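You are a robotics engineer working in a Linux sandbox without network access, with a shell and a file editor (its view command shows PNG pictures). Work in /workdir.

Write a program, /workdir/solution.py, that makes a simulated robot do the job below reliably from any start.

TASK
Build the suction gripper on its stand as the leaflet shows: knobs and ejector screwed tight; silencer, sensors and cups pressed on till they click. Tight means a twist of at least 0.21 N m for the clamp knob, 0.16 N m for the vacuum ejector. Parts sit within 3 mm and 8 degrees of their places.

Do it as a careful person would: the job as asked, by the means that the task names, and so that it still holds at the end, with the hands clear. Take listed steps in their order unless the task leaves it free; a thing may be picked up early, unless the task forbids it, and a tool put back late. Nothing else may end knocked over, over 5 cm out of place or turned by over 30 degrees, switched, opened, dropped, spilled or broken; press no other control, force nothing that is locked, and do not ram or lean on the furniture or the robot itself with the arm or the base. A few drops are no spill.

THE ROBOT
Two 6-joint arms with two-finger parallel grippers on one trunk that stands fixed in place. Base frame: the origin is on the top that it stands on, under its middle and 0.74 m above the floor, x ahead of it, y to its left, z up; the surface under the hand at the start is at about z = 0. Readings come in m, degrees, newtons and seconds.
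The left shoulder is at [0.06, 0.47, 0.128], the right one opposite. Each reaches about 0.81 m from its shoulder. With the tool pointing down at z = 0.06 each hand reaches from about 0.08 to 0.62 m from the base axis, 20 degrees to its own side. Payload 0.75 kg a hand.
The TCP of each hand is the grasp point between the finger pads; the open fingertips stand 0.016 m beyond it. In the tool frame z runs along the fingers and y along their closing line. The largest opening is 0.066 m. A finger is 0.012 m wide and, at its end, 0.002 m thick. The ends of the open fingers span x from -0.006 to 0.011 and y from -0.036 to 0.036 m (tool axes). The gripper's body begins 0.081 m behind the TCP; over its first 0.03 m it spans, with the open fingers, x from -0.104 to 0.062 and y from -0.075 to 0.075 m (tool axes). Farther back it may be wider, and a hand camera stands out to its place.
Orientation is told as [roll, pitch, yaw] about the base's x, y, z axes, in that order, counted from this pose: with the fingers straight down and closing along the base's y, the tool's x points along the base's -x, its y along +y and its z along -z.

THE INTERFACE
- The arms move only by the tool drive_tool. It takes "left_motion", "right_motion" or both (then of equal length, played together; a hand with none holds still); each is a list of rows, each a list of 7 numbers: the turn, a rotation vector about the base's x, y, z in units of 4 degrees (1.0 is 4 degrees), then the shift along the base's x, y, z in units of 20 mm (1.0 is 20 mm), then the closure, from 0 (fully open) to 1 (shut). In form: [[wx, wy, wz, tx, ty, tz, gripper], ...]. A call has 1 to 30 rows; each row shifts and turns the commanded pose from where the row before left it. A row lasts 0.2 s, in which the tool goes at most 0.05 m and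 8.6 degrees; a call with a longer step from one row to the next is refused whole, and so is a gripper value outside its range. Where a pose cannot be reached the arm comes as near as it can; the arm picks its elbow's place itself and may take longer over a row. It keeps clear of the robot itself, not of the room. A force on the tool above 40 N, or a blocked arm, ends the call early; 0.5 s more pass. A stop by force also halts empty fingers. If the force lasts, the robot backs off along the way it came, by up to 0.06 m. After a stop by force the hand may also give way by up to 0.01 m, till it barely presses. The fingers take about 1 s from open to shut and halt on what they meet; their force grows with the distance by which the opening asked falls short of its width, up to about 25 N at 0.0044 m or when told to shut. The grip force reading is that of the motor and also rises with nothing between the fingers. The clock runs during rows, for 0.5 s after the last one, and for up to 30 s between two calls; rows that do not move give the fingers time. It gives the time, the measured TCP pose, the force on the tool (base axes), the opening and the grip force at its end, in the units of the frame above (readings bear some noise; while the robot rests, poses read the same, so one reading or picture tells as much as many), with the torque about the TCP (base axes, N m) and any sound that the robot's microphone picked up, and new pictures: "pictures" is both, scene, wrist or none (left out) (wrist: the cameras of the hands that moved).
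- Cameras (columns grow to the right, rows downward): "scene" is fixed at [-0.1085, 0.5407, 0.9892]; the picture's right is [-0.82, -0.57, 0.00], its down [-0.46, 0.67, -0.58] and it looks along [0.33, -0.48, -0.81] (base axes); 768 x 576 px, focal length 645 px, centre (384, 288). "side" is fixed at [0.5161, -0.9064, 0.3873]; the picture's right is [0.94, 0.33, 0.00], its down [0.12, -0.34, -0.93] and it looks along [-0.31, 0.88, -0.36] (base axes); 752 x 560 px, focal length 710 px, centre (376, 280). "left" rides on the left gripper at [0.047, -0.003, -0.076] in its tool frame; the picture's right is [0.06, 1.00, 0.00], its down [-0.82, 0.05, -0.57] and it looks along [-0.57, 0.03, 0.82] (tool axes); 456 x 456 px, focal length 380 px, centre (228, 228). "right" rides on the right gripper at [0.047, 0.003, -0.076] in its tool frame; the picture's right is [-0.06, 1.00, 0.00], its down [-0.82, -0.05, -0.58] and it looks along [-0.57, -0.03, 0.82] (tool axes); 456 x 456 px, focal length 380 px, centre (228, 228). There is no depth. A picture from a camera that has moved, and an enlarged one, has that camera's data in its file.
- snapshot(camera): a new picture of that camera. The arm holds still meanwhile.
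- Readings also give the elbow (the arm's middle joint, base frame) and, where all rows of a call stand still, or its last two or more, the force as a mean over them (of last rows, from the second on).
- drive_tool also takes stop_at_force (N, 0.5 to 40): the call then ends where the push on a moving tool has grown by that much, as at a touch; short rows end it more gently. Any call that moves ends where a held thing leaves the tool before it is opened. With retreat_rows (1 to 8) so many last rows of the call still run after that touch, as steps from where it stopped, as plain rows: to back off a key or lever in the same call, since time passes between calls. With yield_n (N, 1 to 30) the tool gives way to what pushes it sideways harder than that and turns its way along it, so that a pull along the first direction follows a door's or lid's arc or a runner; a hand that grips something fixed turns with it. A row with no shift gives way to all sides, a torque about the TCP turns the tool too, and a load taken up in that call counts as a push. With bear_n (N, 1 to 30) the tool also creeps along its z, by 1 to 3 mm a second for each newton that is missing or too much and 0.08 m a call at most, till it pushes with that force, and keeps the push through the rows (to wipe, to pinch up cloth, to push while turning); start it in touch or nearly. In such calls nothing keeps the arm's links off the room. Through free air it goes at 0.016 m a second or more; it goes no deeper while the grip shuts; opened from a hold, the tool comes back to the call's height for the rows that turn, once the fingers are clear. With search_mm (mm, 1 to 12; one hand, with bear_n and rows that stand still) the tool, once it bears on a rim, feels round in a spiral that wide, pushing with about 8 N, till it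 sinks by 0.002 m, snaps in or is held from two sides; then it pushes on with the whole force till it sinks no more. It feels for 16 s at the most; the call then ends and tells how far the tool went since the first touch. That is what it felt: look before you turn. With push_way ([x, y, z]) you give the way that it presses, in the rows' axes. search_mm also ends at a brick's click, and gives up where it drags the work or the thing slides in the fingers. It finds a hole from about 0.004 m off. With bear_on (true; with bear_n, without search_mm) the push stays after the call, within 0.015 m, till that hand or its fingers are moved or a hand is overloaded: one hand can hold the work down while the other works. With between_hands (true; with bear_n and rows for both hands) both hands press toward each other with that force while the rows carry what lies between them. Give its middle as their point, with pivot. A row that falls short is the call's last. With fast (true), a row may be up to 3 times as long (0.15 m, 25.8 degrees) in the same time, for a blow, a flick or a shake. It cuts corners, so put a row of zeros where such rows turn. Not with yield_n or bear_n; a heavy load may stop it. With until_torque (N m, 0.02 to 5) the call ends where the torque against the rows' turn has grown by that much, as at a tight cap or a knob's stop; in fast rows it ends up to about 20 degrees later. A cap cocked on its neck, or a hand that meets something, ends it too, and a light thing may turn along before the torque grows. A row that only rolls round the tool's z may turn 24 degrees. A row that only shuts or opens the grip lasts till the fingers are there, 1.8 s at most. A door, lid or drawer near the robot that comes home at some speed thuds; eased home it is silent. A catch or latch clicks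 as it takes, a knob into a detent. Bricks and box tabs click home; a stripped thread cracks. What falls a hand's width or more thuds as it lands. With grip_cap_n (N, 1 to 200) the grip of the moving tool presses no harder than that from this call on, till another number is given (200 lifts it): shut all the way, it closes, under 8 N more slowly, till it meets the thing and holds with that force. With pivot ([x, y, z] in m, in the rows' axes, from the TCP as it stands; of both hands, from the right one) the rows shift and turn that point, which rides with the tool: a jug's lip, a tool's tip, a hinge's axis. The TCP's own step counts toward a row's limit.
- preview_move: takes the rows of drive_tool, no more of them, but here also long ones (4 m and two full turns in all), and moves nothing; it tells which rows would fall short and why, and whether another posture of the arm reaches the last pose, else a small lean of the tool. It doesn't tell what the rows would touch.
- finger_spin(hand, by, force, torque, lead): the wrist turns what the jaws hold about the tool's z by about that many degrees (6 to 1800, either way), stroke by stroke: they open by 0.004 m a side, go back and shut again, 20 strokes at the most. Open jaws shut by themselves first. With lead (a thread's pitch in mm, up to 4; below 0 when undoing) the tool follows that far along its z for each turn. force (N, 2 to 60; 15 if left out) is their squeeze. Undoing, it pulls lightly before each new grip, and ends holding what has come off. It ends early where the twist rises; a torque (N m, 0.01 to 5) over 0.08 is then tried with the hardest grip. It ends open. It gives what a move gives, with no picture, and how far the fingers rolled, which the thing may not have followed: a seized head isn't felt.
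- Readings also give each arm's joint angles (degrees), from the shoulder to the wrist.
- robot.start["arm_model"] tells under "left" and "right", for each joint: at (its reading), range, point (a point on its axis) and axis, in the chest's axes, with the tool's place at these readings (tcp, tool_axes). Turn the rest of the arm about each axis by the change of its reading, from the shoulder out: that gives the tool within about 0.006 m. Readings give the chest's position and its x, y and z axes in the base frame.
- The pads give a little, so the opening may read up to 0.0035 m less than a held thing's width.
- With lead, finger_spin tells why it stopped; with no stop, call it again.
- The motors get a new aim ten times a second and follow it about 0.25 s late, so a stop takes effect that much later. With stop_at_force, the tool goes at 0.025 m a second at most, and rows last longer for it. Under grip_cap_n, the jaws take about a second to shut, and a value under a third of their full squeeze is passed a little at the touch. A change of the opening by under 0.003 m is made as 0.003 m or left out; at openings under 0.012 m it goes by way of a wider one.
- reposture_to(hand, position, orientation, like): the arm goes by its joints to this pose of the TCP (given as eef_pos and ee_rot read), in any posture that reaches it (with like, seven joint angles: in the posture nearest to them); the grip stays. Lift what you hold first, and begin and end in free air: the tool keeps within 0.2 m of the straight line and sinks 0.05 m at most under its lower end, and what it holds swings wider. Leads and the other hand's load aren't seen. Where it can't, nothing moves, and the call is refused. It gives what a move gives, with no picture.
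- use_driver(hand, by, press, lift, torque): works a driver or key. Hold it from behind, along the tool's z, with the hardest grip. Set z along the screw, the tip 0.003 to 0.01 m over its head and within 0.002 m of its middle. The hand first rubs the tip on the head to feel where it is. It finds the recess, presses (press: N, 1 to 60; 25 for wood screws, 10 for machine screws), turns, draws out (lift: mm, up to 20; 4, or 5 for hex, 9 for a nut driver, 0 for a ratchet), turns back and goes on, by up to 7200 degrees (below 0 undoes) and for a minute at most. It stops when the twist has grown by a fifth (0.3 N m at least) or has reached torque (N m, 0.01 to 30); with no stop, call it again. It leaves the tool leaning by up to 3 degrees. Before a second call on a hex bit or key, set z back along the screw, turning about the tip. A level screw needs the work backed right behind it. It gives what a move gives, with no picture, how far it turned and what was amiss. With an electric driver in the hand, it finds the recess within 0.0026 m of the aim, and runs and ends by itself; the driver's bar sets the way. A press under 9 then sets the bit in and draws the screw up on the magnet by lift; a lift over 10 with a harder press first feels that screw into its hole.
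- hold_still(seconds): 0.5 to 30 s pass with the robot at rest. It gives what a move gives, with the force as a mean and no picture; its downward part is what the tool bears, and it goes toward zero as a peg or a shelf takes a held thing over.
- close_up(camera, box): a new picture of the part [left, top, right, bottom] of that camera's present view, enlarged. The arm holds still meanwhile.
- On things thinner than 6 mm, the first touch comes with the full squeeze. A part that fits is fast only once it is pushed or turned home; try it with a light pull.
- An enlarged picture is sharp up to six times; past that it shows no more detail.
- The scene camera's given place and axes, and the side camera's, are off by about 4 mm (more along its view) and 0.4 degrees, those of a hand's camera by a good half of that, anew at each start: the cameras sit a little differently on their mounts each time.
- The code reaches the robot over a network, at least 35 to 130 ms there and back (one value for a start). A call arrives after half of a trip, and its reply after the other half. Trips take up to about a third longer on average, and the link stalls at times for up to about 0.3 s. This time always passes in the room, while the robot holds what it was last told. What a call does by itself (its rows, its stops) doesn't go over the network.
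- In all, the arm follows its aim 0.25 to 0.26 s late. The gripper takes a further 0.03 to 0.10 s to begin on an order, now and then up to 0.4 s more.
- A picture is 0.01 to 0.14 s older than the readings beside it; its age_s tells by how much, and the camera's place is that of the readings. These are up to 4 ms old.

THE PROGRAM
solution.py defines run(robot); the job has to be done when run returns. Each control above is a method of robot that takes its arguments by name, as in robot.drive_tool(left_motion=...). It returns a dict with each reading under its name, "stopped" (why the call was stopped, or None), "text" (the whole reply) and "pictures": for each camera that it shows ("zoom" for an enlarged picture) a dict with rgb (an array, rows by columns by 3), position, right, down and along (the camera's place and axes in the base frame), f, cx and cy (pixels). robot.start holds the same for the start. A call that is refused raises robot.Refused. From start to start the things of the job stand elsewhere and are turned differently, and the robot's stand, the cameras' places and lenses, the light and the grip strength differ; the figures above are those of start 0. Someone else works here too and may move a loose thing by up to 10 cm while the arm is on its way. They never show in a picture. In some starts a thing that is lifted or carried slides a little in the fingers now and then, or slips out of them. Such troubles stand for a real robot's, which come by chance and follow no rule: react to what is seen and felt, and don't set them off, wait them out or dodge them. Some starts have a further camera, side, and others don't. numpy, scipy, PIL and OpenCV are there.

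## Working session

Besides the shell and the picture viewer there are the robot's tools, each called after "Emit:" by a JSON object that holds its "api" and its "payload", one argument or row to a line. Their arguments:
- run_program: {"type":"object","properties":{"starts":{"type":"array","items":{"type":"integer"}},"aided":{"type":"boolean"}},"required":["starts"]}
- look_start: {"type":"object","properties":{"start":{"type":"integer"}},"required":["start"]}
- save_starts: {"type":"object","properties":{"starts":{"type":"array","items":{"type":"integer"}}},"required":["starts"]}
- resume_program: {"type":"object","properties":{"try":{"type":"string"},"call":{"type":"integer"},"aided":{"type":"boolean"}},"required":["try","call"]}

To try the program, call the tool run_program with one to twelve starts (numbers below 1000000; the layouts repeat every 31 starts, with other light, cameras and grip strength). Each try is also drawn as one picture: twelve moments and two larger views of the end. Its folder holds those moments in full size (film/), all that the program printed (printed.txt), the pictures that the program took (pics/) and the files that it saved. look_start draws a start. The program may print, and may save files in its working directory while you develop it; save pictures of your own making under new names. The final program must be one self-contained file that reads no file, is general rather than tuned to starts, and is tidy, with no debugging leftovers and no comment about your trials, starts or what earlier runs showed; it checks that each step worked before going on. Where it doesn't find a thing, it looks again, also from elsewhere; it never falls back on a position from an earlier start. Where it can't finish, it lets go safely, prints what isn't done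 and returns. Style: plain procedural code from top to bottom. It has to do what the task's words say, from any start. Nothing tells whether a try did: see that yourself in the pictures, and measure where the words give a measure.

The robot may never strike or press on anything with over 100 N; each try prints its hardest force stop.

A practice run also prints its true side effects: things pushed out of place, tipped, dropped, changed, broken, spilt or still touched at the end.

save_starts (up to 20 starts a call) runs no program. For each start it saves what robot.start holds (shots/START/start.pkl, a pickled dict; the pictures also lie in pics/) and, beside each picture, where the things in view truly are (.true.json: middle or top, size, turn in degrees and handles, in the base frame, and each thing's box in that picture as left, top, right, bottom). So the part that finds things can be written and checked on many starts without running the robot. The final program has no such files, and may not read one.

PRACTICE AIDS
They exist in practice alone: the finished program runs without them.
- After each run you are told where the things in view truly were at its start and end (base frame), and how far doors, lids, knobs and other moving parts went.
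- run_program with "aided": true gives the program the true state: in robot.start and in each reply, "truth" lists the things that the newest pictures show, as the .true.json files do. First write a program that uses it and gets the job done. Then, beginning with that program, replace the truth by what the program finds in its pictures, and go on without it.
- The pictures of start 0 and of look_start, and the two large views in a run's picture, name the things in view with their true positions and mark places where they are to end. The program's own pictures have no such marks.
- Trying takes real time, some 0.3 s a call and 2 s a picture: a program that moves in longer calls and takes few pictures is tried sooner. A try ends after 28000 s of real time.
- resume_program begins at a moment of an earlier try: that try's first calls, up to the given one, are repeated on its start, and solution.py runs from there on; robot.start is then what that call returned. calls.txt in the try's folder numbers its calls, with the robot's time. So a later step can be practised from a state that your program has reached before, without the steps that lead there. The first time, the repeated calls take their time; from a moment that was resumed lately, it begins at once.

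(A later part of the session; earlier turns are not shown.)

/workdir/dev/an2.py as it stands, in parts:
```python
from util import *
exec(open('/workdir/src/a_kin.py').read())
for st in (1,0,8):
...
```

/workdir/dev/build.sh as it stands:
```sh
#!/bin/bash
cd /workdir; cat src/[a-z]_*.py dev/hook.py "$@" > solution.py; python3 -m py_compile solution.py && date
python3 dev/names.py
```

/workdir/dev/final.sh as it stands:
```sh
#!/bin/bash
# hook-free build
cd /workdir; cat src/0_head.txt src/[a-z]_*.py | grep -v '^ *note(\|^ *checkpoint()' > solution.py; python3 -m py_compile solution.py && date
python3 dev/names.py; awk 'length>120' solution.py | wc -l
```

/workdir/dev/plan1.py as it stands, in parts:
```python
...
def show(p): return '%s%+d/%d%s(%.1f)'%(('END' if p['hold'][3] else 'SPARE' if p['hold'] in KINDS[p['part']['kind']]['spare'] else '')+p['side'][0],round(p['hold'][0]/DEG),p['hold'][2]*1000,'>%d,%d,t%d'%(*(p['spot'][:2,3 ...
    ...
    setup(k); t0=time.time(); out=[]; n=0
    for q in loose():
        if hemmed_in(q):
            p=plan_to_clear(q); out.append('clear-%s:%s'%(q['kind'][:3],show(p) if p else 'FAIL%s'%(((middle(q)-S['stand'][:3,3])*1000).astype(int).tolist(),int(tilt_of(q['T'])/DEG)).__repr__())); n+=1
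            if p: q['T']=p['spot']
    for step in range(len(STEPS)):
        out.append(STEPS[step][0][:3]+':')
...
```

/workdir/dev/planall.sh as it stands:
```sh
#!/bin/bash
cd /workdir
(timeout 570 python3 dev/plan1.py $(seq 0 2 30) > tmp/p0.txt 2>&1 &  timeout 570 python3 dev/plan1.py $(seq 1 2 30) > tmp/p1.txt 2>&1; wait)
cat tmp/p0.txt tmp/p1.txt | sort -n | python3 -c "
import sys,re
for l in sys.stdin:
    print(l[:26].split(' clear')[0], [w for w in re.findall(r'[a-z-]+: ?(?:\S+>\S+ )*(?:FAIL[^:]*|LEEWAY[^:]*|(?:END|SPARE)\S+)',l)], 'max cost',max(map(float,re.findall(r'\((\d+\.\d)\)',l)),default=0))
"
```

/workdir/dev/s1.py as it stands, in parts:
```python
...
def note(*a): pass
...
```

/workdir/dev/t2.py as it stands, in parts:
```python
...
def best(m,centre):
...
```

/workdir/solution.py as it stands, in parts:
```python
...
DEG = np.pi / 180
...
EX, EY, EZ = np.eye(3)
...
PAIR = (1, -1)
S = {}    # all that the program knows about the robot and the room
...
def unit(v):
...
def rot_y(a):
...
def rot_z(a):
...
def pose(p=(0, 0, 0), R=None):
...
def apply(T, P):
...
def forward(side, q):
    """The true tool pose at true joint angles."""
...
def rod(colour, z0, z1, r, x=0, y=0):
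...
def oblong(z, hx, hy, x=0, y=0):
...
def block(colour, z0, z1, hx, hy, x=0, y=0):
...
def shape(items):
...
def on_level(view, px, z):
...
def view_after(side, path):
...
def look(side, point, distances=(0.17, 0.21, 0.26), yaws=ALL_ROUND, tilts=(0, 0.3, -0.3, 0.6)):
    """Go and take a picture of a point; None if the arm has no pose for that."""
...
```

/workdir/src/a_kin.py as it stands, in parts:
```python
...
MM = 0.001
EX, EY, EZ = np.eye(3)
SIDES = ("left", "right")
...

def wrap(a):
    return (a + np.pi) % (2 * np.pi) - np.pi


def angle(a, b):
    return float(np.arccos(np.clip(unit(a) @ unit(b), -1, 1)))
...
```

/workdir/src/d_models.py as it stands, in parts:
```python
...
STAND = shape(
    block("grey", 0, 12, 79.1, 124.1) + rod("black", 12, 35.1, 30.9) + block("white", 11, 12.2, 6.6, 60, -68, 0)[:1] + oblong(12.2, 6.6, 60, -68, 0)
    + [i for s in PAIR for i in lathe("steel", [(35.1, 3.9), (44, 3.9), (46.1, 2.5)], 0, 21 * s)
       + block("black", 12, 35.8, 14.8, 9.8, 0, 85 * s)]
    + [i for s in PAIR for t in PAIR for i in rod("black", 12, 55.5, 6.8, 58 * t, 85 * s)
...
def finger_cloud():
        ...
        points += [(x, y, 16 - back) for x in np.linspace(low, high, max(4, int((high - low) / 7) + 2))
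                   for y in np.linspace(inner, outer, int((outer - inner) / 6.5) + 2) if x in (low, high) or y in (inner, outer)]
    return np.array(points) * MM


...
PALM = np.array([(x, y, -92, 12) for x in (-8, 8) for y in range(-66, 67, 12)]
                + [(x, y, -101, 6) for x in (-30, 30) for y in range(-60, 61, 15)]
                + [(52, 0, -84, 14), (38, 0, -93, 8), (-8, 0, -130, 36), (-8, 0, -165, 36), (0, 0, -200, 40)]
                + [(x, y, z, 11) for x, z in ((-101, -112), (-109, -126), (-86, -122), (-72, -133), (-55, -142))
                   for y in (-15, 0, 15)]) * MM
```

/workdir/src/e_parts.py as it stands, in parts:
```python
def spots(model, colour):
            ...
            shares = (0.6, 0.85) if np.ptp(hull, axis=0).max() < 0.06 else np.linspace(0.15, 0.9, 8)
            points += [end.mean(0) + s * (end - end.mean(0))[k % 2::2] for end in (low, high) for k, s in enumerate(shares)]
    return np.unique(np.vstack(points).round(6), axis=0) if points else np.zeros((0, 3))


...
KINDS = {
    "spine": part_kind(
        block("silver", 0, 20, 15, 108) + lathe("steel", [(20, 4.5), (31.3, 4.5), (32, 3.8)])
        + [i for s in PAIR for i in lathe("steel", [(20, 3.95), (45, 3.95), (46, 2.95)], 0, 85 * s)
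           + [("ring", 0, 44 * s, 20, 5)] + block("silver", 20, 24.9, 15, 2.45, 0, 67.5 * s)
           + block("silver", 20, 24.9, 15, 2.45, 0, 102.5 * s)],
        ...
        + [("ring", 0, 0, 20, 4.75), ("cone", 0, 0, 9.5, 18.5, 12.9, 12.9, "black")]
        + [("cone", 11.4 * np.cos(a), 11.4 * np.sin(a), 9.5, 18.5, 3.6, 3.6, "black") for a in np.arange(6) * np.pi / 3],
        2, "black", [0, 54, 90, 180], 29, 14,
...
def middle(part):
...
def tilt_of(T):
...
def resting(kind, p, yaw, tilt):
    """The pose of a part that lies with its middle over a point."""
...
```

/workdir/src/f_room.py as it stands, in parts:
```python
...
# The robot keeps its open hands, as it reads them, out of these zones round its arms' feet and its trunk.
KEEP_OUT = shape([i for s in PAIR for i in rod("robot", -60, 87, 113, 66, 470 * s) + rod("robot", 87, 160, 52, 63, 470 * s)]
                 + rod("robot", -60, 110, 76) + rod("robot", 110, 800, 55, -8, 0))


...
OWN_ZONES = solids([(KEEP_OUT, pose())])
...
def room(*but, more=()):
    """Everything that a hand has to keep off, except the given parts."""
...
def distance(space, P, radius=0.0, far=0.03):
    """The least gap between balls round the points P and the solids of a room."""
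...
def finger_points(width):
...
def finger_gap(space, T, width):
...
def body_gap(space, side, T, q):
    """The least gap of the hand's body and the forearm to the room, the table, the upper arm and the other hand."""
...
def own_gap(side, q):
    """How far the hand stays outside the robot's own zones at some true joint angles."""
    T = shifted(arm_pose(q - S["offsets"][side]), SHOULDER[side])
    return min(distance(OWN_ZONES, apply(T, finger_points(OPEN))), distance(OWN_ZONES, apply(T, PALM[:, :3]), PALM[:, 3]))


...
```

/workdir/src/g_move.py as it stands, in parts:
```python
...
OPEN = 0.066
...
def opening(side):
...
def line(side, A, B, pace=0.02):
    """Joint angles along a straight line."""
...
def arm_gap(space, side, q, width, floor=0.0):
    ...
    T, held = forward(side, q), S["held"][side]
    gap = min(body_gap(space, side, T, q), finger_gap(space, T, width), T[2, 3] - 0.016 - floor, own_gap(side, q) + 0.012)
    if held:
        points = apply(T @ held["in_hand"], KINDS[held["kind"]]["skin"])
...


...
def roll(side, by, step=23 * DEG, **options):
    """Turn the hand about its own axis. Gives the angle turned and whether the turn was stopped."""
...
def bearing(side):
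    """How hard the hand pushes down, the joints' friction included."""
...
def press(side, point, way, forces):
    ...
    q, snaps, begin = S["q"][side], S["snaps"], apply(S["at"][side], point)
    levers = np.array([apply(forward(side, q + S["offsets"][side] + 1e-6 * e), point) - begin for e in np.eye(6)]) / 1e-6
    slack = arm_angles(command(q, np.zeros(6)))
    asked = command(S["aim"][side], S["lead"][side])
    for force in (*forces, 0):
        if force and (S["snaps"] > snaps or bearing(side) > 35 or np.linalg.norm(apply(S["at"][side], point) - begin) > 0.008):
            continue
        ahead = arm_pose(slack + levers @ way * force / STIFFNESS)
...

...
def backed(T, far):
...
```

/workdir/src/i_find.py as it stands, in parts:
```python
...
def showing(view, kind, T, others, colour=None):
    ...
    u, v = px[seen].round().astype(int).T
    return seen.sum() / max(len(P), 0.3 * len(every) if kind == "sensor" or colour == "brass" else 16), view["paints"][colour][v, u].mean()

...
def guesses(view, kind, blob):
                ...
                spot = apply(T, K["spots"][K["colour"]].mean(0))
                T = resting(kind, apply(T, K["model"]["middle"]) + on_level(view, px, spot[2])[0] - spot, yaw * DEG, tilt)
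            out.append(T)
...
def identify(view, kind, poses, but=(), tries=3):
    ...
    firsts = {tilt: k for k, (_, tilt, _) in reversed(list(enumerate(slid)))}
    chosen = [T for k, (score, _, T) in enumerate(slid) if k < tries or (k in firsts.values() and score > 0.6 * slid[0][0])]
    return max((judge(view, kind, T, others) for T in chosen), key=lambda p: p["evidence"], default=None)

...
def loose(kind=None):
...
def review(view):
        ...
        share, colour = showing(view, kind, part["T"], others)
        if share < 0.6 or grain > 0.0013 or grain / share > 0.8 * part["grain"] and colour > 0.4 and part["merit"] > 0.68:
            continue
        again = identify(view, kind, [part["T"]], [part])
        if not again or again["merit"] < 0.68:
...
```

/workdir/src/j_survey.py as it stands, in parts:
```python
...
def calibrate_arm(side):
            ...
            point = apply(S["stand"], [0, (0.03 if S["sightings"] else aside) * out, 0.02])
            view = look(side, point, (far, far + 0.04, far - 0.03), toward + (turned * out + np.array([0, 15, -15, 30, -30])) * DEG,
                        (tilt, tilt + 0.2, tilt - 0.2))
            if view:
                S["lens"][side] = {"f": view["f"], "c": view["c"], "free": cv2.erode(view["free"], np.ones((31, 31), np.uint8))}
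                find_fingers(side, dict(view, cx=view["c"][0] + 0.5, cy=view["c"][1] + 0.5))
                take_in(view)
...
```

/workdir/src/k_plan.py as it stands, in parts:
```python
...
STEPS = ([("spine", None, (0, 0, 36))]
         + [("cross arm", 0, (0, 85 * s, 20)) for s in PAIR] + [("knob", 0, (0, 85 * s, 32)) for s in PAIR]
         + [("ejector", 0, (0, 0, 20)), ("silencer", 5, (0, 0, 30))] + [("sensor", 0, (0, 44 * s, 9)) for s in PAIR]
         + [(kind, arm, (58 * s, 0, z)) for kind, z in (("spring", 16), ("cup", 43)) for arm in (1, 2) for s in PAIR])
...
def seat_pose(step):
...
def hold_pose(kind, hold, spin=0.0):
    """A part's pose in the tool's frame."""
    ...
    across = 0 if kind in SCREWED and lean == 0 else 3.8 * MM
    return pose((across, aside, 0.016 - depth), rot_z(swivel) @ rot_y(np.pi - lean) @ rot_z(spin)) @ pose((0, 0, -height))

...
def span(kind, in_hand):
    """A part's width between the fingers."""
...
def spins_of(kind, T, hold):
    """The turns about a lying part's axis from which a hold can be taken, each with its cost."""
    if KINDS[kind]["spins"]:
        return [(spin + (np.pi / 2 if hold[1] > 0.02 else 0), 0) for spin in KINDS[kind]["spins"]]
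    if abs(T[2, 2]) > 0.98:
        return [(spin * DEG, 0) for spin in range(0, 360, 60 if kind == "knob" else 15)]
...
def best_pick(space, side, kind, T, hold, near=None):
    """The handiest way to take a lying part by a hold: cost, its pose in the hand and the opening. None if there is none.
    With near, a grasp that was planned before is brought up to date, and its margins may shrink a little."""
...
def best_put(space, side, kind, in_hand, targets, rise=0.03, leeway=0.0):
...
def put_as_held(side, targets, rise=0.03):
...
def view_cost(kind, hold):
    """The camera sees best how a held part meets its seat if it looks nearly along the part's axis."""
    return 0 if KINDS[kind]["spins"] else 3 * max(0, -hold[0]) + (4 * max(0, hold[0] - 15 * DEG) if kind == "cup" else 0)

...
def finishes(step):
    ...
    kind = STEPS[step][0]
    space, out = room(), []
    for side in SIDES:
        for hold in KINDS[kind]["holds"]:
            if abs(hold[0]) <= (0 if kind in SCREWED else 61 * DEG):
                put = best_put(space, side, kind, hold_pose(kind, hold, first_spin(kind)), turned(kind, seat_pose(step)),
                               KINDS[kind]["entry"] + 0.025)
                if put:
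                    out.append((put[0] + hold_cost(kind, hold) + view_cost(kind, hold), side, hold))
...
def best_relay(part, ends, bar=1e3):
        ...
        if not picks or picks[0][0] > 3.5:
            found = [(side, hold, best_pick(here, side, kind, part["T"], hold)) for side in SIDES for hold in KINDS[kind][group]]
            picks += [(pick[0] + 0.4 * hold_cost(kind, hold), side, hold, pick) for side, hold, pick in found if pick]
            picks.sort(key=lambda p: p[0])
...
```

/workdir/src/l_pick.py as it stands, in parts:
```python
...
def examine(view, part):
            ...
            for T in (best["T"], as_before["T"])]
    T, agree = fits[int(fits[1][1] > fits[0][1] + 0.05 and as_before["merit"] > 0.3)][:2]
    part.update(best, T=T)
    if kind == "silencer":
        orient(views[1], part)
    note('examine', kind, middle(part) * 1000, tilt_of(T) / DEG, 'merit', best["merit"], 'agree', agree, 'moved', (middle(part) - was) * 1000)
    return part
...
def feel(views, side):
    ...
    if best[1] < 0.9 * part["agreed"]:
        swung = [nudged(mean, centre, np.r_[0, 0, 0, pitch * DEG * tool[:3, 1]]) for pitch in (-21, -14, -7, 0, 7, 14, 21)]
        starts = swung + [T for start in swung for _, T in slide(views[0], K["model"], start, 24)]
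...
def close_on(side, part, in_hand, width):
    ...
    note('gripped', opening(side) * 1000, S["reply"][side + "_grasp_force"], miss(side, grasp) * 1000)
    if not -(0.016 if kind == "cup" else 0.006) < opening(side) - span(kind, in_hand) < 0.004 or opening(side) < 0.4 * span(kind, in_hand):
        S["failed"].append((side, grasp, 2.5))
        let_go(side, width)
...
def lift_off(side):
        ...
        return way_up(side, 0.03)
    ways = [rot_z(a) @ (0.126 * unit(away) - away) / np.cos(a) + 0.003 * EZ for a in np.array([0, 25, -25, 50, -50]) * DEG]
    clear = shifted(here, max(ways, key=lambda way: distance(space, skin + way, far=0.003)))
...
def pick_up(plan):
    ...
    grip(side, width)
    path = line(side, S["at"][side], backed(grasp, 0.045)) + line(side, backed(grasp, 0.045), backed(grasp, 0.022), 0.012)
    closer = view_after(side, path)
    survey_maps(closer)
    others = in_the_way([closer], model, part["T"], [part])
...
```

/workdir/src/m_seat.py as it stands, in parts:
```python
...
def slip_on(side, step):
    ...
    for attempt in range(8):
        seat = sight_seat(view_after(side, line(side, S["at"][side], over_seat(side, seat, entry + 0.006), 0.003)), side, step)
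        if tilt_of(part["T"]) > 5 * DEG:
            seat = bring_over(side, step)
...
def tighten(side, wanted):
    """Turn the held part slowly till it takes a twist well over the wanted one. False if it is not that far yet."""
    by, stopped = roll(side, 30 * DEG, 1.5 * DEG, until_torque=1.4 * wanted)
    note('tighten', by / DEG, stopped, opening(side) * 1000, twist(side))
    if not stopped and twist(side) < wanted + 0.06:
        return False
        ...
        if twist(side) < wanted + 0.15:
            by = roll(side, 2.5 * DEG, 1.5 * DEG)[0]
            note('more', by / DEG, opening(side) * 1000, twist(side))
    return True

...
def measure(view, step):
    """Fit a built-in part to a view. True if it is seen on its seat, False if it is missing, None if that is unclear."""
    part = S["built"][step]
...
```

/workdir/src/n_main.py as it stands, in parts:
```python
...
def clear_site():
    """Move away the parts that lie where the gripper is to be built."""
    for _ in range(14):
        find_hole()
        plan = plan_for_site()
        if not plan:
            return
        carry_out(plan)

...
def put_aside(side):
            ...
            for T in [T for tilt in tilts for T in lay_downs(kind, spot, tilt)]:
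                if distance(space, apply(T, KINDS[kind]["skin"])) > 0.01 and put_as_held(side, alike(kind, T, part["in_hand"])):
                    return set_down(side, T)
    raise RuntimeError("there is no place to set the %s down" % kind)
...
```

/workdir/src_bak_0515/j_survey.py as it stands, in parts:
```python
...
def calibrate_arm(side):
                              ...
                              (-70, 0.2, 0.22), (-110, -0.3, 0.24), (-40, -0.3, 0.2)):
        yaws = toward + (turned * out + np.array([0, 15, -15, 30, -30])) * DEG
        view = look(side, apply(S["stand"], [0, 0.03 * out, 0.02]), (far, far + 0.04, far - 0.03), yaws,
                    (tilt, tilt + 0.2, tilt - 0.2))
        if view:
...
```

```bash
cd /workdir; python3 - <<'E'
def sub(f,a,b):
    f='src/'+f; s=open(f).read(); assert s.count(a)==1,(f,a,s.count(a)); open(f,'w').write(s.replace(a,b))
sub('d_models.py','''    block("grey", 0, 12, 79.1, 124.1) + rod("black", 12, 35.1, 30.9) + block("white", 11, 12.2, 6.6, 60, -68, 0)[:1] + oblong(12.2, 6.6, 60, -68, 0)
''','''    block("grey", 0, 12, 79.1, 124.1) + rod("black", 12, 35.1, 30.9)
    + [("box", -68, 0, 11, 12.2, 6.6, 60, "white")] + oblong(12.2, 6.6, 60, -68, 0)
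''')
sub('d_models.py','''int((outer - inner) / 6.5) + 2) if x in (low, high) or y in (inner, outer)]''','''int((outer - inner) / 6.5) + 2)
                   if x in (low, high) or y in (inner, outer)]''')
sub('e_parts.py','''[k % 2::2] for end in (low, high) for k, s in enumerate(shares)]''','''[k % 2::2]
                       for end in (low, high) for k, s in enumerate(shares)]''')
sub('e_parts.py','''        + [("cone", 11.4 * np.cos(a), 11.4 * np.sin(a), 9.5, 18.5, 3.6, 3.6, "black") for a in np.arange(6) * np.pi / 3],''','''        + [("cone", *(11.4 * rot_z(a * DEG)[:2, 0]), 9.5, 18.5, 3.6, 3.6, "black") for a in range(0, 360, 60)],''')
sub('f_room.py','''KEEP_OUT = shape([i for s in PAIR for i in rod("robot", -60, 87, 113, 66, 470 * s) + rod("robot", 87, 160, 52, 63, 470 * s)]
                 + rod("robot", -60, 110, 76) + rod("robot", 110, 800, 55, -8, 0))''','''KEEP_OUT = shape(
    [i for s in PAIR for i in rod("robot", -60, 87, 113, 66, 470 * s) + rod("robot", 87, 160, 52, 63, 470 * s)]
    + rod("robot", -60, 110, 76) + rod("robot", 110, 800, 55, -8, 0))''')
sub('f_room.py','''    return min(distance(OWN_ZONES, apply(T, finger_points(OPEN))), distance(OWN_ZONES, apply(T, PALM[:, :3]), PALM[:, 3]))''','''    fingers, palm = apply(T, finger_points(OPEN)), apply(T, PALM[:, :3])
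    return min(distance(OWN_ZONES, fingers), distance(OWN_ZONES, palm, PALM[:, 3]))''')
sub('g_move.py','''    gap = min(body_gap(space, side, T, q), finger_gap(space, T, width), T[2, 3] - 0.016 - floor, own_gap(side, q) + 0.012)''','''    gap = min(body_gap(space, side, T, q), finger_gap(space, T, width), T[2, 3] - 0.016 - floor,
              own_gap(side, q) + 0.012)''')
sub('g_move.py','''    levers = np.array([apply(forward(side, q + S["offsets"][side] + 1e-6 * e), point) - begin for e in np.eye(6)]) / 1e-6
''','''    bent = [apply(forward(side, q + S["offsets"][side] + 1e-6 * e), point) for e in np.eye(6)]
    levers = (np.array(bent) - begin) / 1e-6
''')
sub('g_move.py','''        if force and (S["snaps"] > snaps or bearing(side) > 35 or np.linalg.norm(apply(S["at"][side], point) - begin) > 0.008):
''','''        sunk = np.linalg.norm(apply(S["at"][side], point) - begin)
        if force and (S["snaps"] > snaps or bearing(side) > 35 or sunk > 0.008):
''')
sub('i_find.py','''    return seen.sum() / max(len(P), 0.3 * len(every) if kind == "sensor" or colour == "brass" else 16), view["paints"][colour][v, u].mean()''','''    least = 0.3 * len(every) if kind == "sensor" or colour == "brass" else 16
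    return seen.sum() / max(len(P), least), view["paints"][colour][v, u].mean()''')
sub('i_find.py','''                T = resting(kind, apply(T, K["model"]["middle"]) + on_level(view, px, spot[2])[0] - spot, yaw * DEG, tilt)''','''                centre = apply(T, K["model"]["middle"]) + on_level(view, px, spot[2])[0] - spot
                T = resting(kind, centre, yaw * DEG, tilt)''')
sub('i_find.py','''    chosen = [T for k, (score, _, T) in enumerate(slid) if k < tries or (k in firsts.values() and score > 0.6 * slid[0][0])]''','''    chosen = [T for k, (score, _, T) in enumerate(slid)
              if k < tries or k in firsts.values() and score > 0.6 * slid[0][0]]''')
sub('i_find.py','''        if share < 0.6 or grain > 0.0013 or grain / share > 0.8 * part["grain"] and colour > 0.4 and part["merit"] > 0.68:
            continue
''','''        if share < 0.6 or grain > 0.0013:
            continue
        if grain / share > 0.8 * part["grain"] and colour > 0.4 and part["merit"] > 0.68:
            continue
''')
sub('j_survey.py','''            view = look(side, point, (far, far + 0.04, far - 0.03), toward + (turned * out + np.array([0, 15, -15, 30, -30])) * DEG,
                        (tilt, tilt + 0.2, tilt - 0.2))
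''','''            yaws = toward + (turned * out + np.array([0, 15, -15, 30, -30])) * DEG
            view = look(side, point, (far, far + 0.04, far - 0.03), yaws, (tilt, tilt + 0.2, tilt - 0.2))
''')
sub('j_survey.py','''                S["lens"][side] = {"f": view["f"], "c": view["c"], "free": cv2.erode(view["free"], np.ones((31, 31), np.uint8))}
''','''                free = cv2.erode(view["free"], np.ones((31, 31), np.uint8))
                S["lens"][side] = {"f": view["f"], "c": view["c"], "free": free}
''')
sub('k_plan.py','''    return pose((across, aside, 0.016 - depth), rot_z(swivel) @ rot_y(np.pi - lean) @ rot_z(spin)) @ pose((0, 0, -height))''','''    R = rot_z(swivel) @ rot_y(np.pi - lean) @ rot_z(spin)
    return pose((across, aside, 0.016 - depth), R) @ pose((0, 0, -height))''')
sub('k_plan.py','''by a hold: cost, its pose in the hand and the opening. None if there is none.''','''by a hold: cost, its pose in the hand and the opening; or None.''')
sub('k_plan.py','''    return 0 if KINDS[kind]["spins"] else 3 * max(0, -hold[0]) + (4 * max(0, hold[0] - 15 * DEG) if kind == "cup" else 0)''','''    if KINDS[kind]["spins"]:
        return 0
    return 3 * max(0, -hold[0]) + (4 * max(0, hold[0] - 15 * DEG) if kind == "cup" else 0)''')
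sub('k_plan.py','''    space, out = room(), []
    for side in SIDES:''','''    space, seats, out = room(), turned(kind, seat_pose(step)), []
    for side in SIDES:''')
sub('k_plan.py','''                put = best_put(space, side, kind, hold_pose(kind, hold, first_spin(kind)), turned(kind, seat_pose(step)),
                               KINDS[kind]["entry"] + 0.025)
''','''                in_hand = hold_pose(kind, hold, first_spin(kind))
                put = best_put(space, side, kind, in_hand, seats, KINDS[kind]["entry"] + 0.025)
''')
sub('k_plan.py','''            found = [(side, hold, best_pick(here, side, kind, part["T"], hold)) for side in SIDES for hold in KINDS[kind][group]]''','''            found = [(side, hold, best_pick(here, side, kind, part["T"], hold))
                     for side in SIDES for hold in KINDS[kind][group]]''')
sub('l_pick.py','''for pitch in (-21, -14, -7, 0, 7, 14, 21)]''','''for pitch in range(-21, 22, 7)]''')
sub('l_pick.py','''    if not -(0.016 if kind == "cup" else 0.006) < opening(side) - span(kind, in_hand) < 0.004 or opening(side) < 0.4 * span(kind, in_hand):
''','''    whole, give = span(kind, in_hand), 0.016 if kind == "cup" else 0.006
    if not max(whole - give, 0.4 * whole) < opening(side) < whole + 0.004:
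''')
sub('l_pick.py','''    ways = [rot_z(a) @ (0.126 * unit(away) - away) / np.cos(a) + 0.003 * EZ for a in np.array([0, 25, -25, 50, -50]) * DEG]''','''    out = 0.126 * unit(away) - away
    ways = [rot_z(a) @ out / np.cos(a) + 0.003 * EZ for a in np.array([0, 25, -25, 50, -50]) * DEG]''')
sub('l_pick.py','''    path = line(side, S["at"][side], backed(grasp, 0.045)) + line(side, backed(grasp, 0.045), backed(grasp, 0.022), 0.012)
    closer = view_after(side, path)
''','''    near = backed(grasp, 0.045)
    closer = view_after(side, line(side, S["at"][side], near) + line(side, near, backed(grasp, 0.022), 0.012))
''')
sub('m_seat.py','''        seat = sight_seat(view_after(side, line(side, S["at"][side], over_seat(side, seat, entry + 0.006), 0.003)), side, step)
''','''        view = view_after(side, line(side, S["at"][side], over_seat(side, seat, entry + 0.006), 0.003))
        seat = sight_seat(view, side, step)
''')
sub('m_seat.py','''True if it is seen on its seat, False if it is missing, None if that is unclear."""''','''True if it is seen on its seat, False if it is missing, None if unclear."""''')
sub('n_main.py','''                if distance(space, apply(T, KINDS[kind]["skin"])) > 0.01 and put_as_held(side, alike(kind, T, part["in_hand"])):
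''','''                clear = distance(space, apply(T, KINDS[kind]["skin"])) > 0.01
                if clear and put_as_held(side, alike(kind, T, part["in_hand"])):
''')
E
bash dev/final.sh; cat dev/names.py | head -30; python3 - <<'E'
import ast,re
src=open('/workdir/solution.py').read(); t=ast.parse(src)
# unused top-level names, unused locals
for n in t.body:
    names=[n.name] if isinstance(n,ast.FunctionDef) else [x.id for a in getattr(n,'targets',[]) for x in ast.walk(a) if isinstance(x,ast.Name)]
    for k in names:
        if len(re.findall(r'\b%s\b'%k,src))<2: print('unused',k)
for f in ast.walk(t):
    if isinstance(f,ast.FunctionDef):
        st={x.id for x in ast.walk(f) if isinstance(x,ast.Name) and isinstance(x.ctx,ast.Store)}|{a.arg for a in f.args.args}
        ld={x.id for x in ast.walk(f) if isinstance(x,ast.Name) and isinstance(x.ctx,ast.Load)}
        if st-ld-{'_'}: print(f.name,st-ld-{'_'})
E
```

```text
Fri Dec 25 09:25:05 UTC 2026
0
import ast,builtins
src=open('/workdir/solution.py').read(); t=ast.parse(src)
names=set(dir(builtins))
for n in ast.walk(t):
    if isinstance(n,(ast.FunctionDef,)): names.add(n.name)
    if isinstance(n,ast.arg): names.add(n.arg)
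    if isinstance(n,ast.Name) and isinstance(n.ctx,ast.Store): names.add(n.id)
    if isinstance(n,ast.alias): names.add((n.asname or n.name).split('.')[0])
    if isinstance(n,ast.ExceptHandler) and n.name: names.add(n.name)
u={n.id for n in ast.walk(t) if isinstance(n,ast.Name) and n.id not in names}
if u: print('UNDEFINED',u)
unused EX
unused EY
unused wrap
unused run
examine {'agree'}
tighten {'by'}
```

```bash
cd /workdir; grep -n "wrap(\|EX\b\|EY\b" dev/*.py | head -5; python3 - <<'E'
def sub(f,a,b):
    f='src/'+f; s=open(f).read(); assert s.count(a)==1,(f,a,s.count(a)); open(f,'w').write(s.replace(a,b))
sub('a_kin.py','EX, EY, EZ = np.eye(3)','EZ = np.array([0.0, 0.0, 1.0])')
sub('a_kin.py','''def wrap(a):
    return (a + np.pi) % (2 * np.pi) - np.pi


''','')
sub('l_pick.py','''    T, agree = fits[int(fits[1][1] > fits[0][1] + 0.05 and as_before["merit"] > 0.3)][:2]
    part.update(best, T=T)
''','''    part.update(best, T=fits[int(fits[1][1] > fits[0][1] + 0.05 and as_before["merit"] > 0.3)][0])
''')
sub('l_pick.py','''tilt_of(T) / DEG, 'merit', best["merit"], 'agree', agree,''','''tilt_of(part["T"]) / DEG, 'merit', best["merit"], 'agree', fits[0][1], fits[1][1],''')
sub('m_seat.py','''    by, stopped = roll(side, 30 * DEG, 1.5 * DEG, until_torque=1.4 * wanted)
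    note('tighten', by / DEG, stopped, opening(side) * 1000, twist(side))
''','''    note('q5', S["q"][side][5] / DEG)
    stopped = roll(side, 30 * DEG, 1.5 * DEG, until_torque=1.4 * wanted)[1]
    note('tighten', S["q"][side][5] / DEG, stopped, opening(side) * 1000, twist(side))
''')
sub('m_seat.py','''            by = roll(side, 2.5 * DEG, 1.5 * DEG)[0]
            note('more', by / DEG, opening(side) * 1000, twist(side))
''','''            roll(side, 2.5 * DEG, 1.5 * DEG)
            note('more', S["q"][side][5] / DEG, opening(side) * 1000, twist(side))
''')
s=open('dev/plan1.py').read()
a=s.index("    for q in loose():\n        if hemmed_in(q):"); b=s.index("    for step in range(len(STEPS)):")
s=s[:a]+'''    for _ in range(14):
        p=plan_for_site()
        if not p: break
        out.append('clear-%s:%s%s'%(p['part']['kind'][:3],'LEEWAY' if S['leeway'] else '',show(p))); n+=1; p['part']['T']=p['spot']
    out+=['clear-%s:FAIL%s'%(q['kind'][:3],((middle(q)-S['stand'][:3,3])*1000).astype(int).tolist()) for q in loose() if hemmed_in(q)]
'''+s[b:]
open('dev/plan1.py','w').write(s)
E
head -12 dev/det1.py; bash dev/build.sh dev/full.py; cd dev; cat >> s1.py <<'E'
pl=plan_for_site(); print(S['leeway'],pl and (pl['part']['kind'],pl['cost'],pl['hold']))
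E
python3 s1.py
```

```text
dev/det1.py:10:            ax=p['T'][:3,2]; dy=wrap(np.arctan2(ax[1],ax[0])-(t['yaw']+180)*DEG)/DEG if t['tilt']==90 else 0
dev/exp1.py:67:        line_up(side,seat); straight(side,over_seat(side,seat,0.031),0.003); straight(side,over_seat(side,shifted(seat,0.001*EY),0.0275),0.003)
dev/fingerfit2.py:31:        M=read_pose(r,'right'); q=inverse('right',M); e,w=arm_points('right',q); y=rot_z(q[0])@EY; Rf=rot_z(q[0])@rot_y(q[1]+q[2])
dev/fingerfit2.py:32:        A=np.array([EZ,y,y,Rf[:,2],Rf@rot_z(q[3])@EY,M[:3,2]]); P=np.array([SHOULDER['right']]*2+[e,w,w,w])
dev/kinfit.py:20:        e,w=arm_points(side,q); T=forward(side,q); y=rot_z(q[0])@EY; Rf=rot_z(q[0])@rot_y(q[1]+q[2])
from runlog import *
NAMES={'tool spine':'spine','cross arm':'cross arm','clamp knob':'knob','vacuum ejector':'ejector','exhaust silencer':'silencer','pan sensor':'sensor','stem spring':'spring','suction cup':'cup'}
def truth_of(start): return json.load(open('shots/%d/pics/000_scene.true.json'%(start%31)))['things']
def compare(parts,things,verbose=True):
    left=list(things); out=[]
    for p in sorted(parts,key=lambda p:p['kind']):
        c=middle(p); m=[t for t in left if NAMES[t['name']]==p['kind'] and np.linalg.norm(np.array(t['centre'])-c)<.02]
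        if m:
            t=min(m,key=lambda t:np.linalg.norm(np.array(t['centre'])-c)); left.remove(t)
            ax=p['T'][:3,2]; dy=wrap(np.arctan2(ax[1],ax[0])-(t['yaw']+180)*DEG)/DEG if t['tilt']==90 else 0
            bad=abs(tilt_of(p['T'])/DEG-t['tilt'])>10 or np.linalg.norm(c-t['centre'])>.008
            if bad or verbose: out.append('%s%s %s t%d/%d dy%d m%.2f'%('BAD ' if bad else '',p['kind'],np.round((c-t['centre'])*1000).astype(int),tilt_of(p['T'])/DEG,t['tilt'],dy,p['merit']))
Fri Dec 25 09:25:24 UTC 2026
ends [ -3.7 -45.2  20.6] [ 15.5 -59.6  20.7] True True
0 [] None
0.0015 [(np.float64(2.3), 'r', -90, 0.012, 0.006, 2, 30), (np.float64(2.4), 'r', 90, 0.018000000000000002, 0.004, 0, 24), (np.float64(2.5), 'r', 90, 0.014, 0.0035, 0, 24)] 11.109836350369115
0.003 [(np.float64(1.4), 'r', -90, 0.012, 0.006, 2, 30), (np.float64(1.6), 'r', 90, 0.014, 0.0035, 0, 24), (np.float64(1.6), 'r', 90, 0.018000000000000002, 0.004, 0, 24), (np.float64(3.1), 'r', -90, 0.014, 0.0035, 0, 24), (np.float64(4.6), 'l', -120, 0.018000000000000002, 0.004, 0, 33)] 10.211455846743867
0.0045 [(np.float64(1.1), 'r', -90, 0.012, 0.006, 2, 30), (np.float64(1.2), 'r', 90, 0.014, 0.0035, 0, 24), (np.float64(1.2), 'r', 90, 0.018000000000000002, 0.004, 0, 24), (np.float64(1.8), 'r', -90, 0.014, 0.0035, 0, 24), (np.float64(2.0), 'l', -120, 0.018000000000000002, 0.004, 0, 33)] 9.858546210453202
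0.0 ('sensor', np.float64(11.781215962216248), (-1.5707963267948966, 0.0265, 0.005, 1.5707963267948966, 0.0))
```

```bash
cd /workdir; bash dev/planall.sh
```

```text
                 ^^^^
 [] max cost 0
                 ^^^^
 [] max cost 0
    setup(k); t0=time.time [] max cost 0
    setup(k); t0=time.time [] max cost 0
  File "/workdir/dev/plan1 [] max cost 0
  File "/workdir/dev/plan1 [] max cost 0
NameError: name 'time' is  [] max cost 0
NameError: name 'time' is  [] max cost 0
Traceback (most recent cal [] max cost 0
Traceback (most recent cal [] max cost 0
```

```bash
cd /workdir; head -5 dev/runlog.py; sed -i '1i import time' dev/runlog.py; cat >> dev/runlog.py <<'E'
EX,EY=np.eye(3)[:2]
def wrap(a): return (a+np.pi)%(2*np.pi)-np.pi
E
bash dev/planall.sh
```

```text
from util import *
for _f in sorted(glob.glob('/workdir/src/[a-y]_*.py')): exec(open(_f).read())
def entries(run):
    out=[]
    with open(run+'/log.pkl','rb') as f:
0 [270  10] 19 moves 19s c [] max cost 8.8
1 [319 -38] 24 moves 26s c [] max cost 9.2
2 [270  10] 23 moves 32s c [] max cost 9.4
3 [319  60] 25 moves 37s c ['sil: SPAREr+120/4>14,-23,t90(11.6)'] max cost 13.0
4 [266 107] 22 moves 34s c [] max cost 10.8
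5 [318 -38] 24 moves 36s c ['clear-eje:ENDr+90/8>12,-15,t90(11.5)'] max cost 11.5
6 [271   8] 22 moves 39s c [] max cost 10.2
7 [319  58] 22 moves 41s c ['clear-sen:ENDr-90/5>47,-19,t90(11.7)', 'sil: LEEWAY LEEWAY ENDl-90/6>20,5,t90(14.9) l+52/5(2.9) sen'] max cost 14.9
8 [320 -41] 22 moves 26s c [] max cost 10.4
9 [320 -40] 22 moves 29s c [] max cost 9.4
10 [318  11] 22 moves 25s  [] max cost 9.5
11 [319  60] 22 moves 32s  ['sen: SPAREr+60/4>45,-19,t90(13.1)'] max cost 13.1
12 [319 -38] 22 moves 28s  ['spr: LEEWAY r+20/5(3.6) cup'] max cost 9.0
13 [269  58] 21 moves 26s  ['spi: SPAREl+0/5>25,32,t0(8.2)'] max cost 9.0
14 [318  58] 22 moves 33s  ['clear-eje:SPAREl+90/5>18,-1,t90(11.6)', 'spi: SPAREl+0/5>29,40,t0(8.2)', 'sen: LEEWAY LEEWAY LEEWAY FAIL[] spr'] max cost 11.6
15 [319 110] 25 moves 78s  [] max cost 10.9
16 [269 111] 20 moves 21s  [] max cost 10.8
17 [218 108] 24 moves 39s  ['spi: SPAREl+30/4>27,34,t0(8.3)', 'spr: SPAREr+120/4>10,-22,t90(12.1)'] max cost 12.1
18 [319 -38] 22 moves 19s  [] max cost 6.8
19 [320 -39] 24 moves 24s  ['clear-cup:SPAREr-60/4>15,-1,t0(9.2)'] max cost 10.0
20 [319  61] 19 moves 19s  [] max cost 8.2
21 [319 -39] 24 moves 28s  ['clear-sen:SPAREr-90/4>11,5,t90(11.1)'] max cost 11.1
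22 [318 109] 19 moves 18s  [] max cost 9.6
23 [319 -41] 26 moves 31s  [] max cost 11.0
24 [319  60] 22 moves 26s  [] max cost 13.1
25 [268 110] 22 moves 36s  ['sen: SPAREr+90/4>15,-16,t90(13.2)'] max cost 13.2
26 [220  59] 21 moves 26s  [] max cost 10.9
27 [269 110] 21 moves 40s  ['cro: SPAREl+45/5>9,22,t0(8.4)'] max cost 11.2
28 [319  58] 24 moves 26s  [] max cost 10.0
29 [319 -38] 24 moves 35s  ['sen: ENDr-90/5>13,5,t90(12.8)'] max cost 12.8
30 [265  56] 23 moves 42s  ['spr: SPAREr+0/4>41,-23,t0(8.1)'] max cost 13.0
```

```bash
cd /workdir; bash dev/build.sh dev/full.py; cp -r src src_bak_031; df -h /workdir | tail -1; du -sh runs
```

```text
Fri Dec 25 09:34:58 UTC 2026
/dev/vda        252G  9.1G   73G  12% /
7.5G	runs
```

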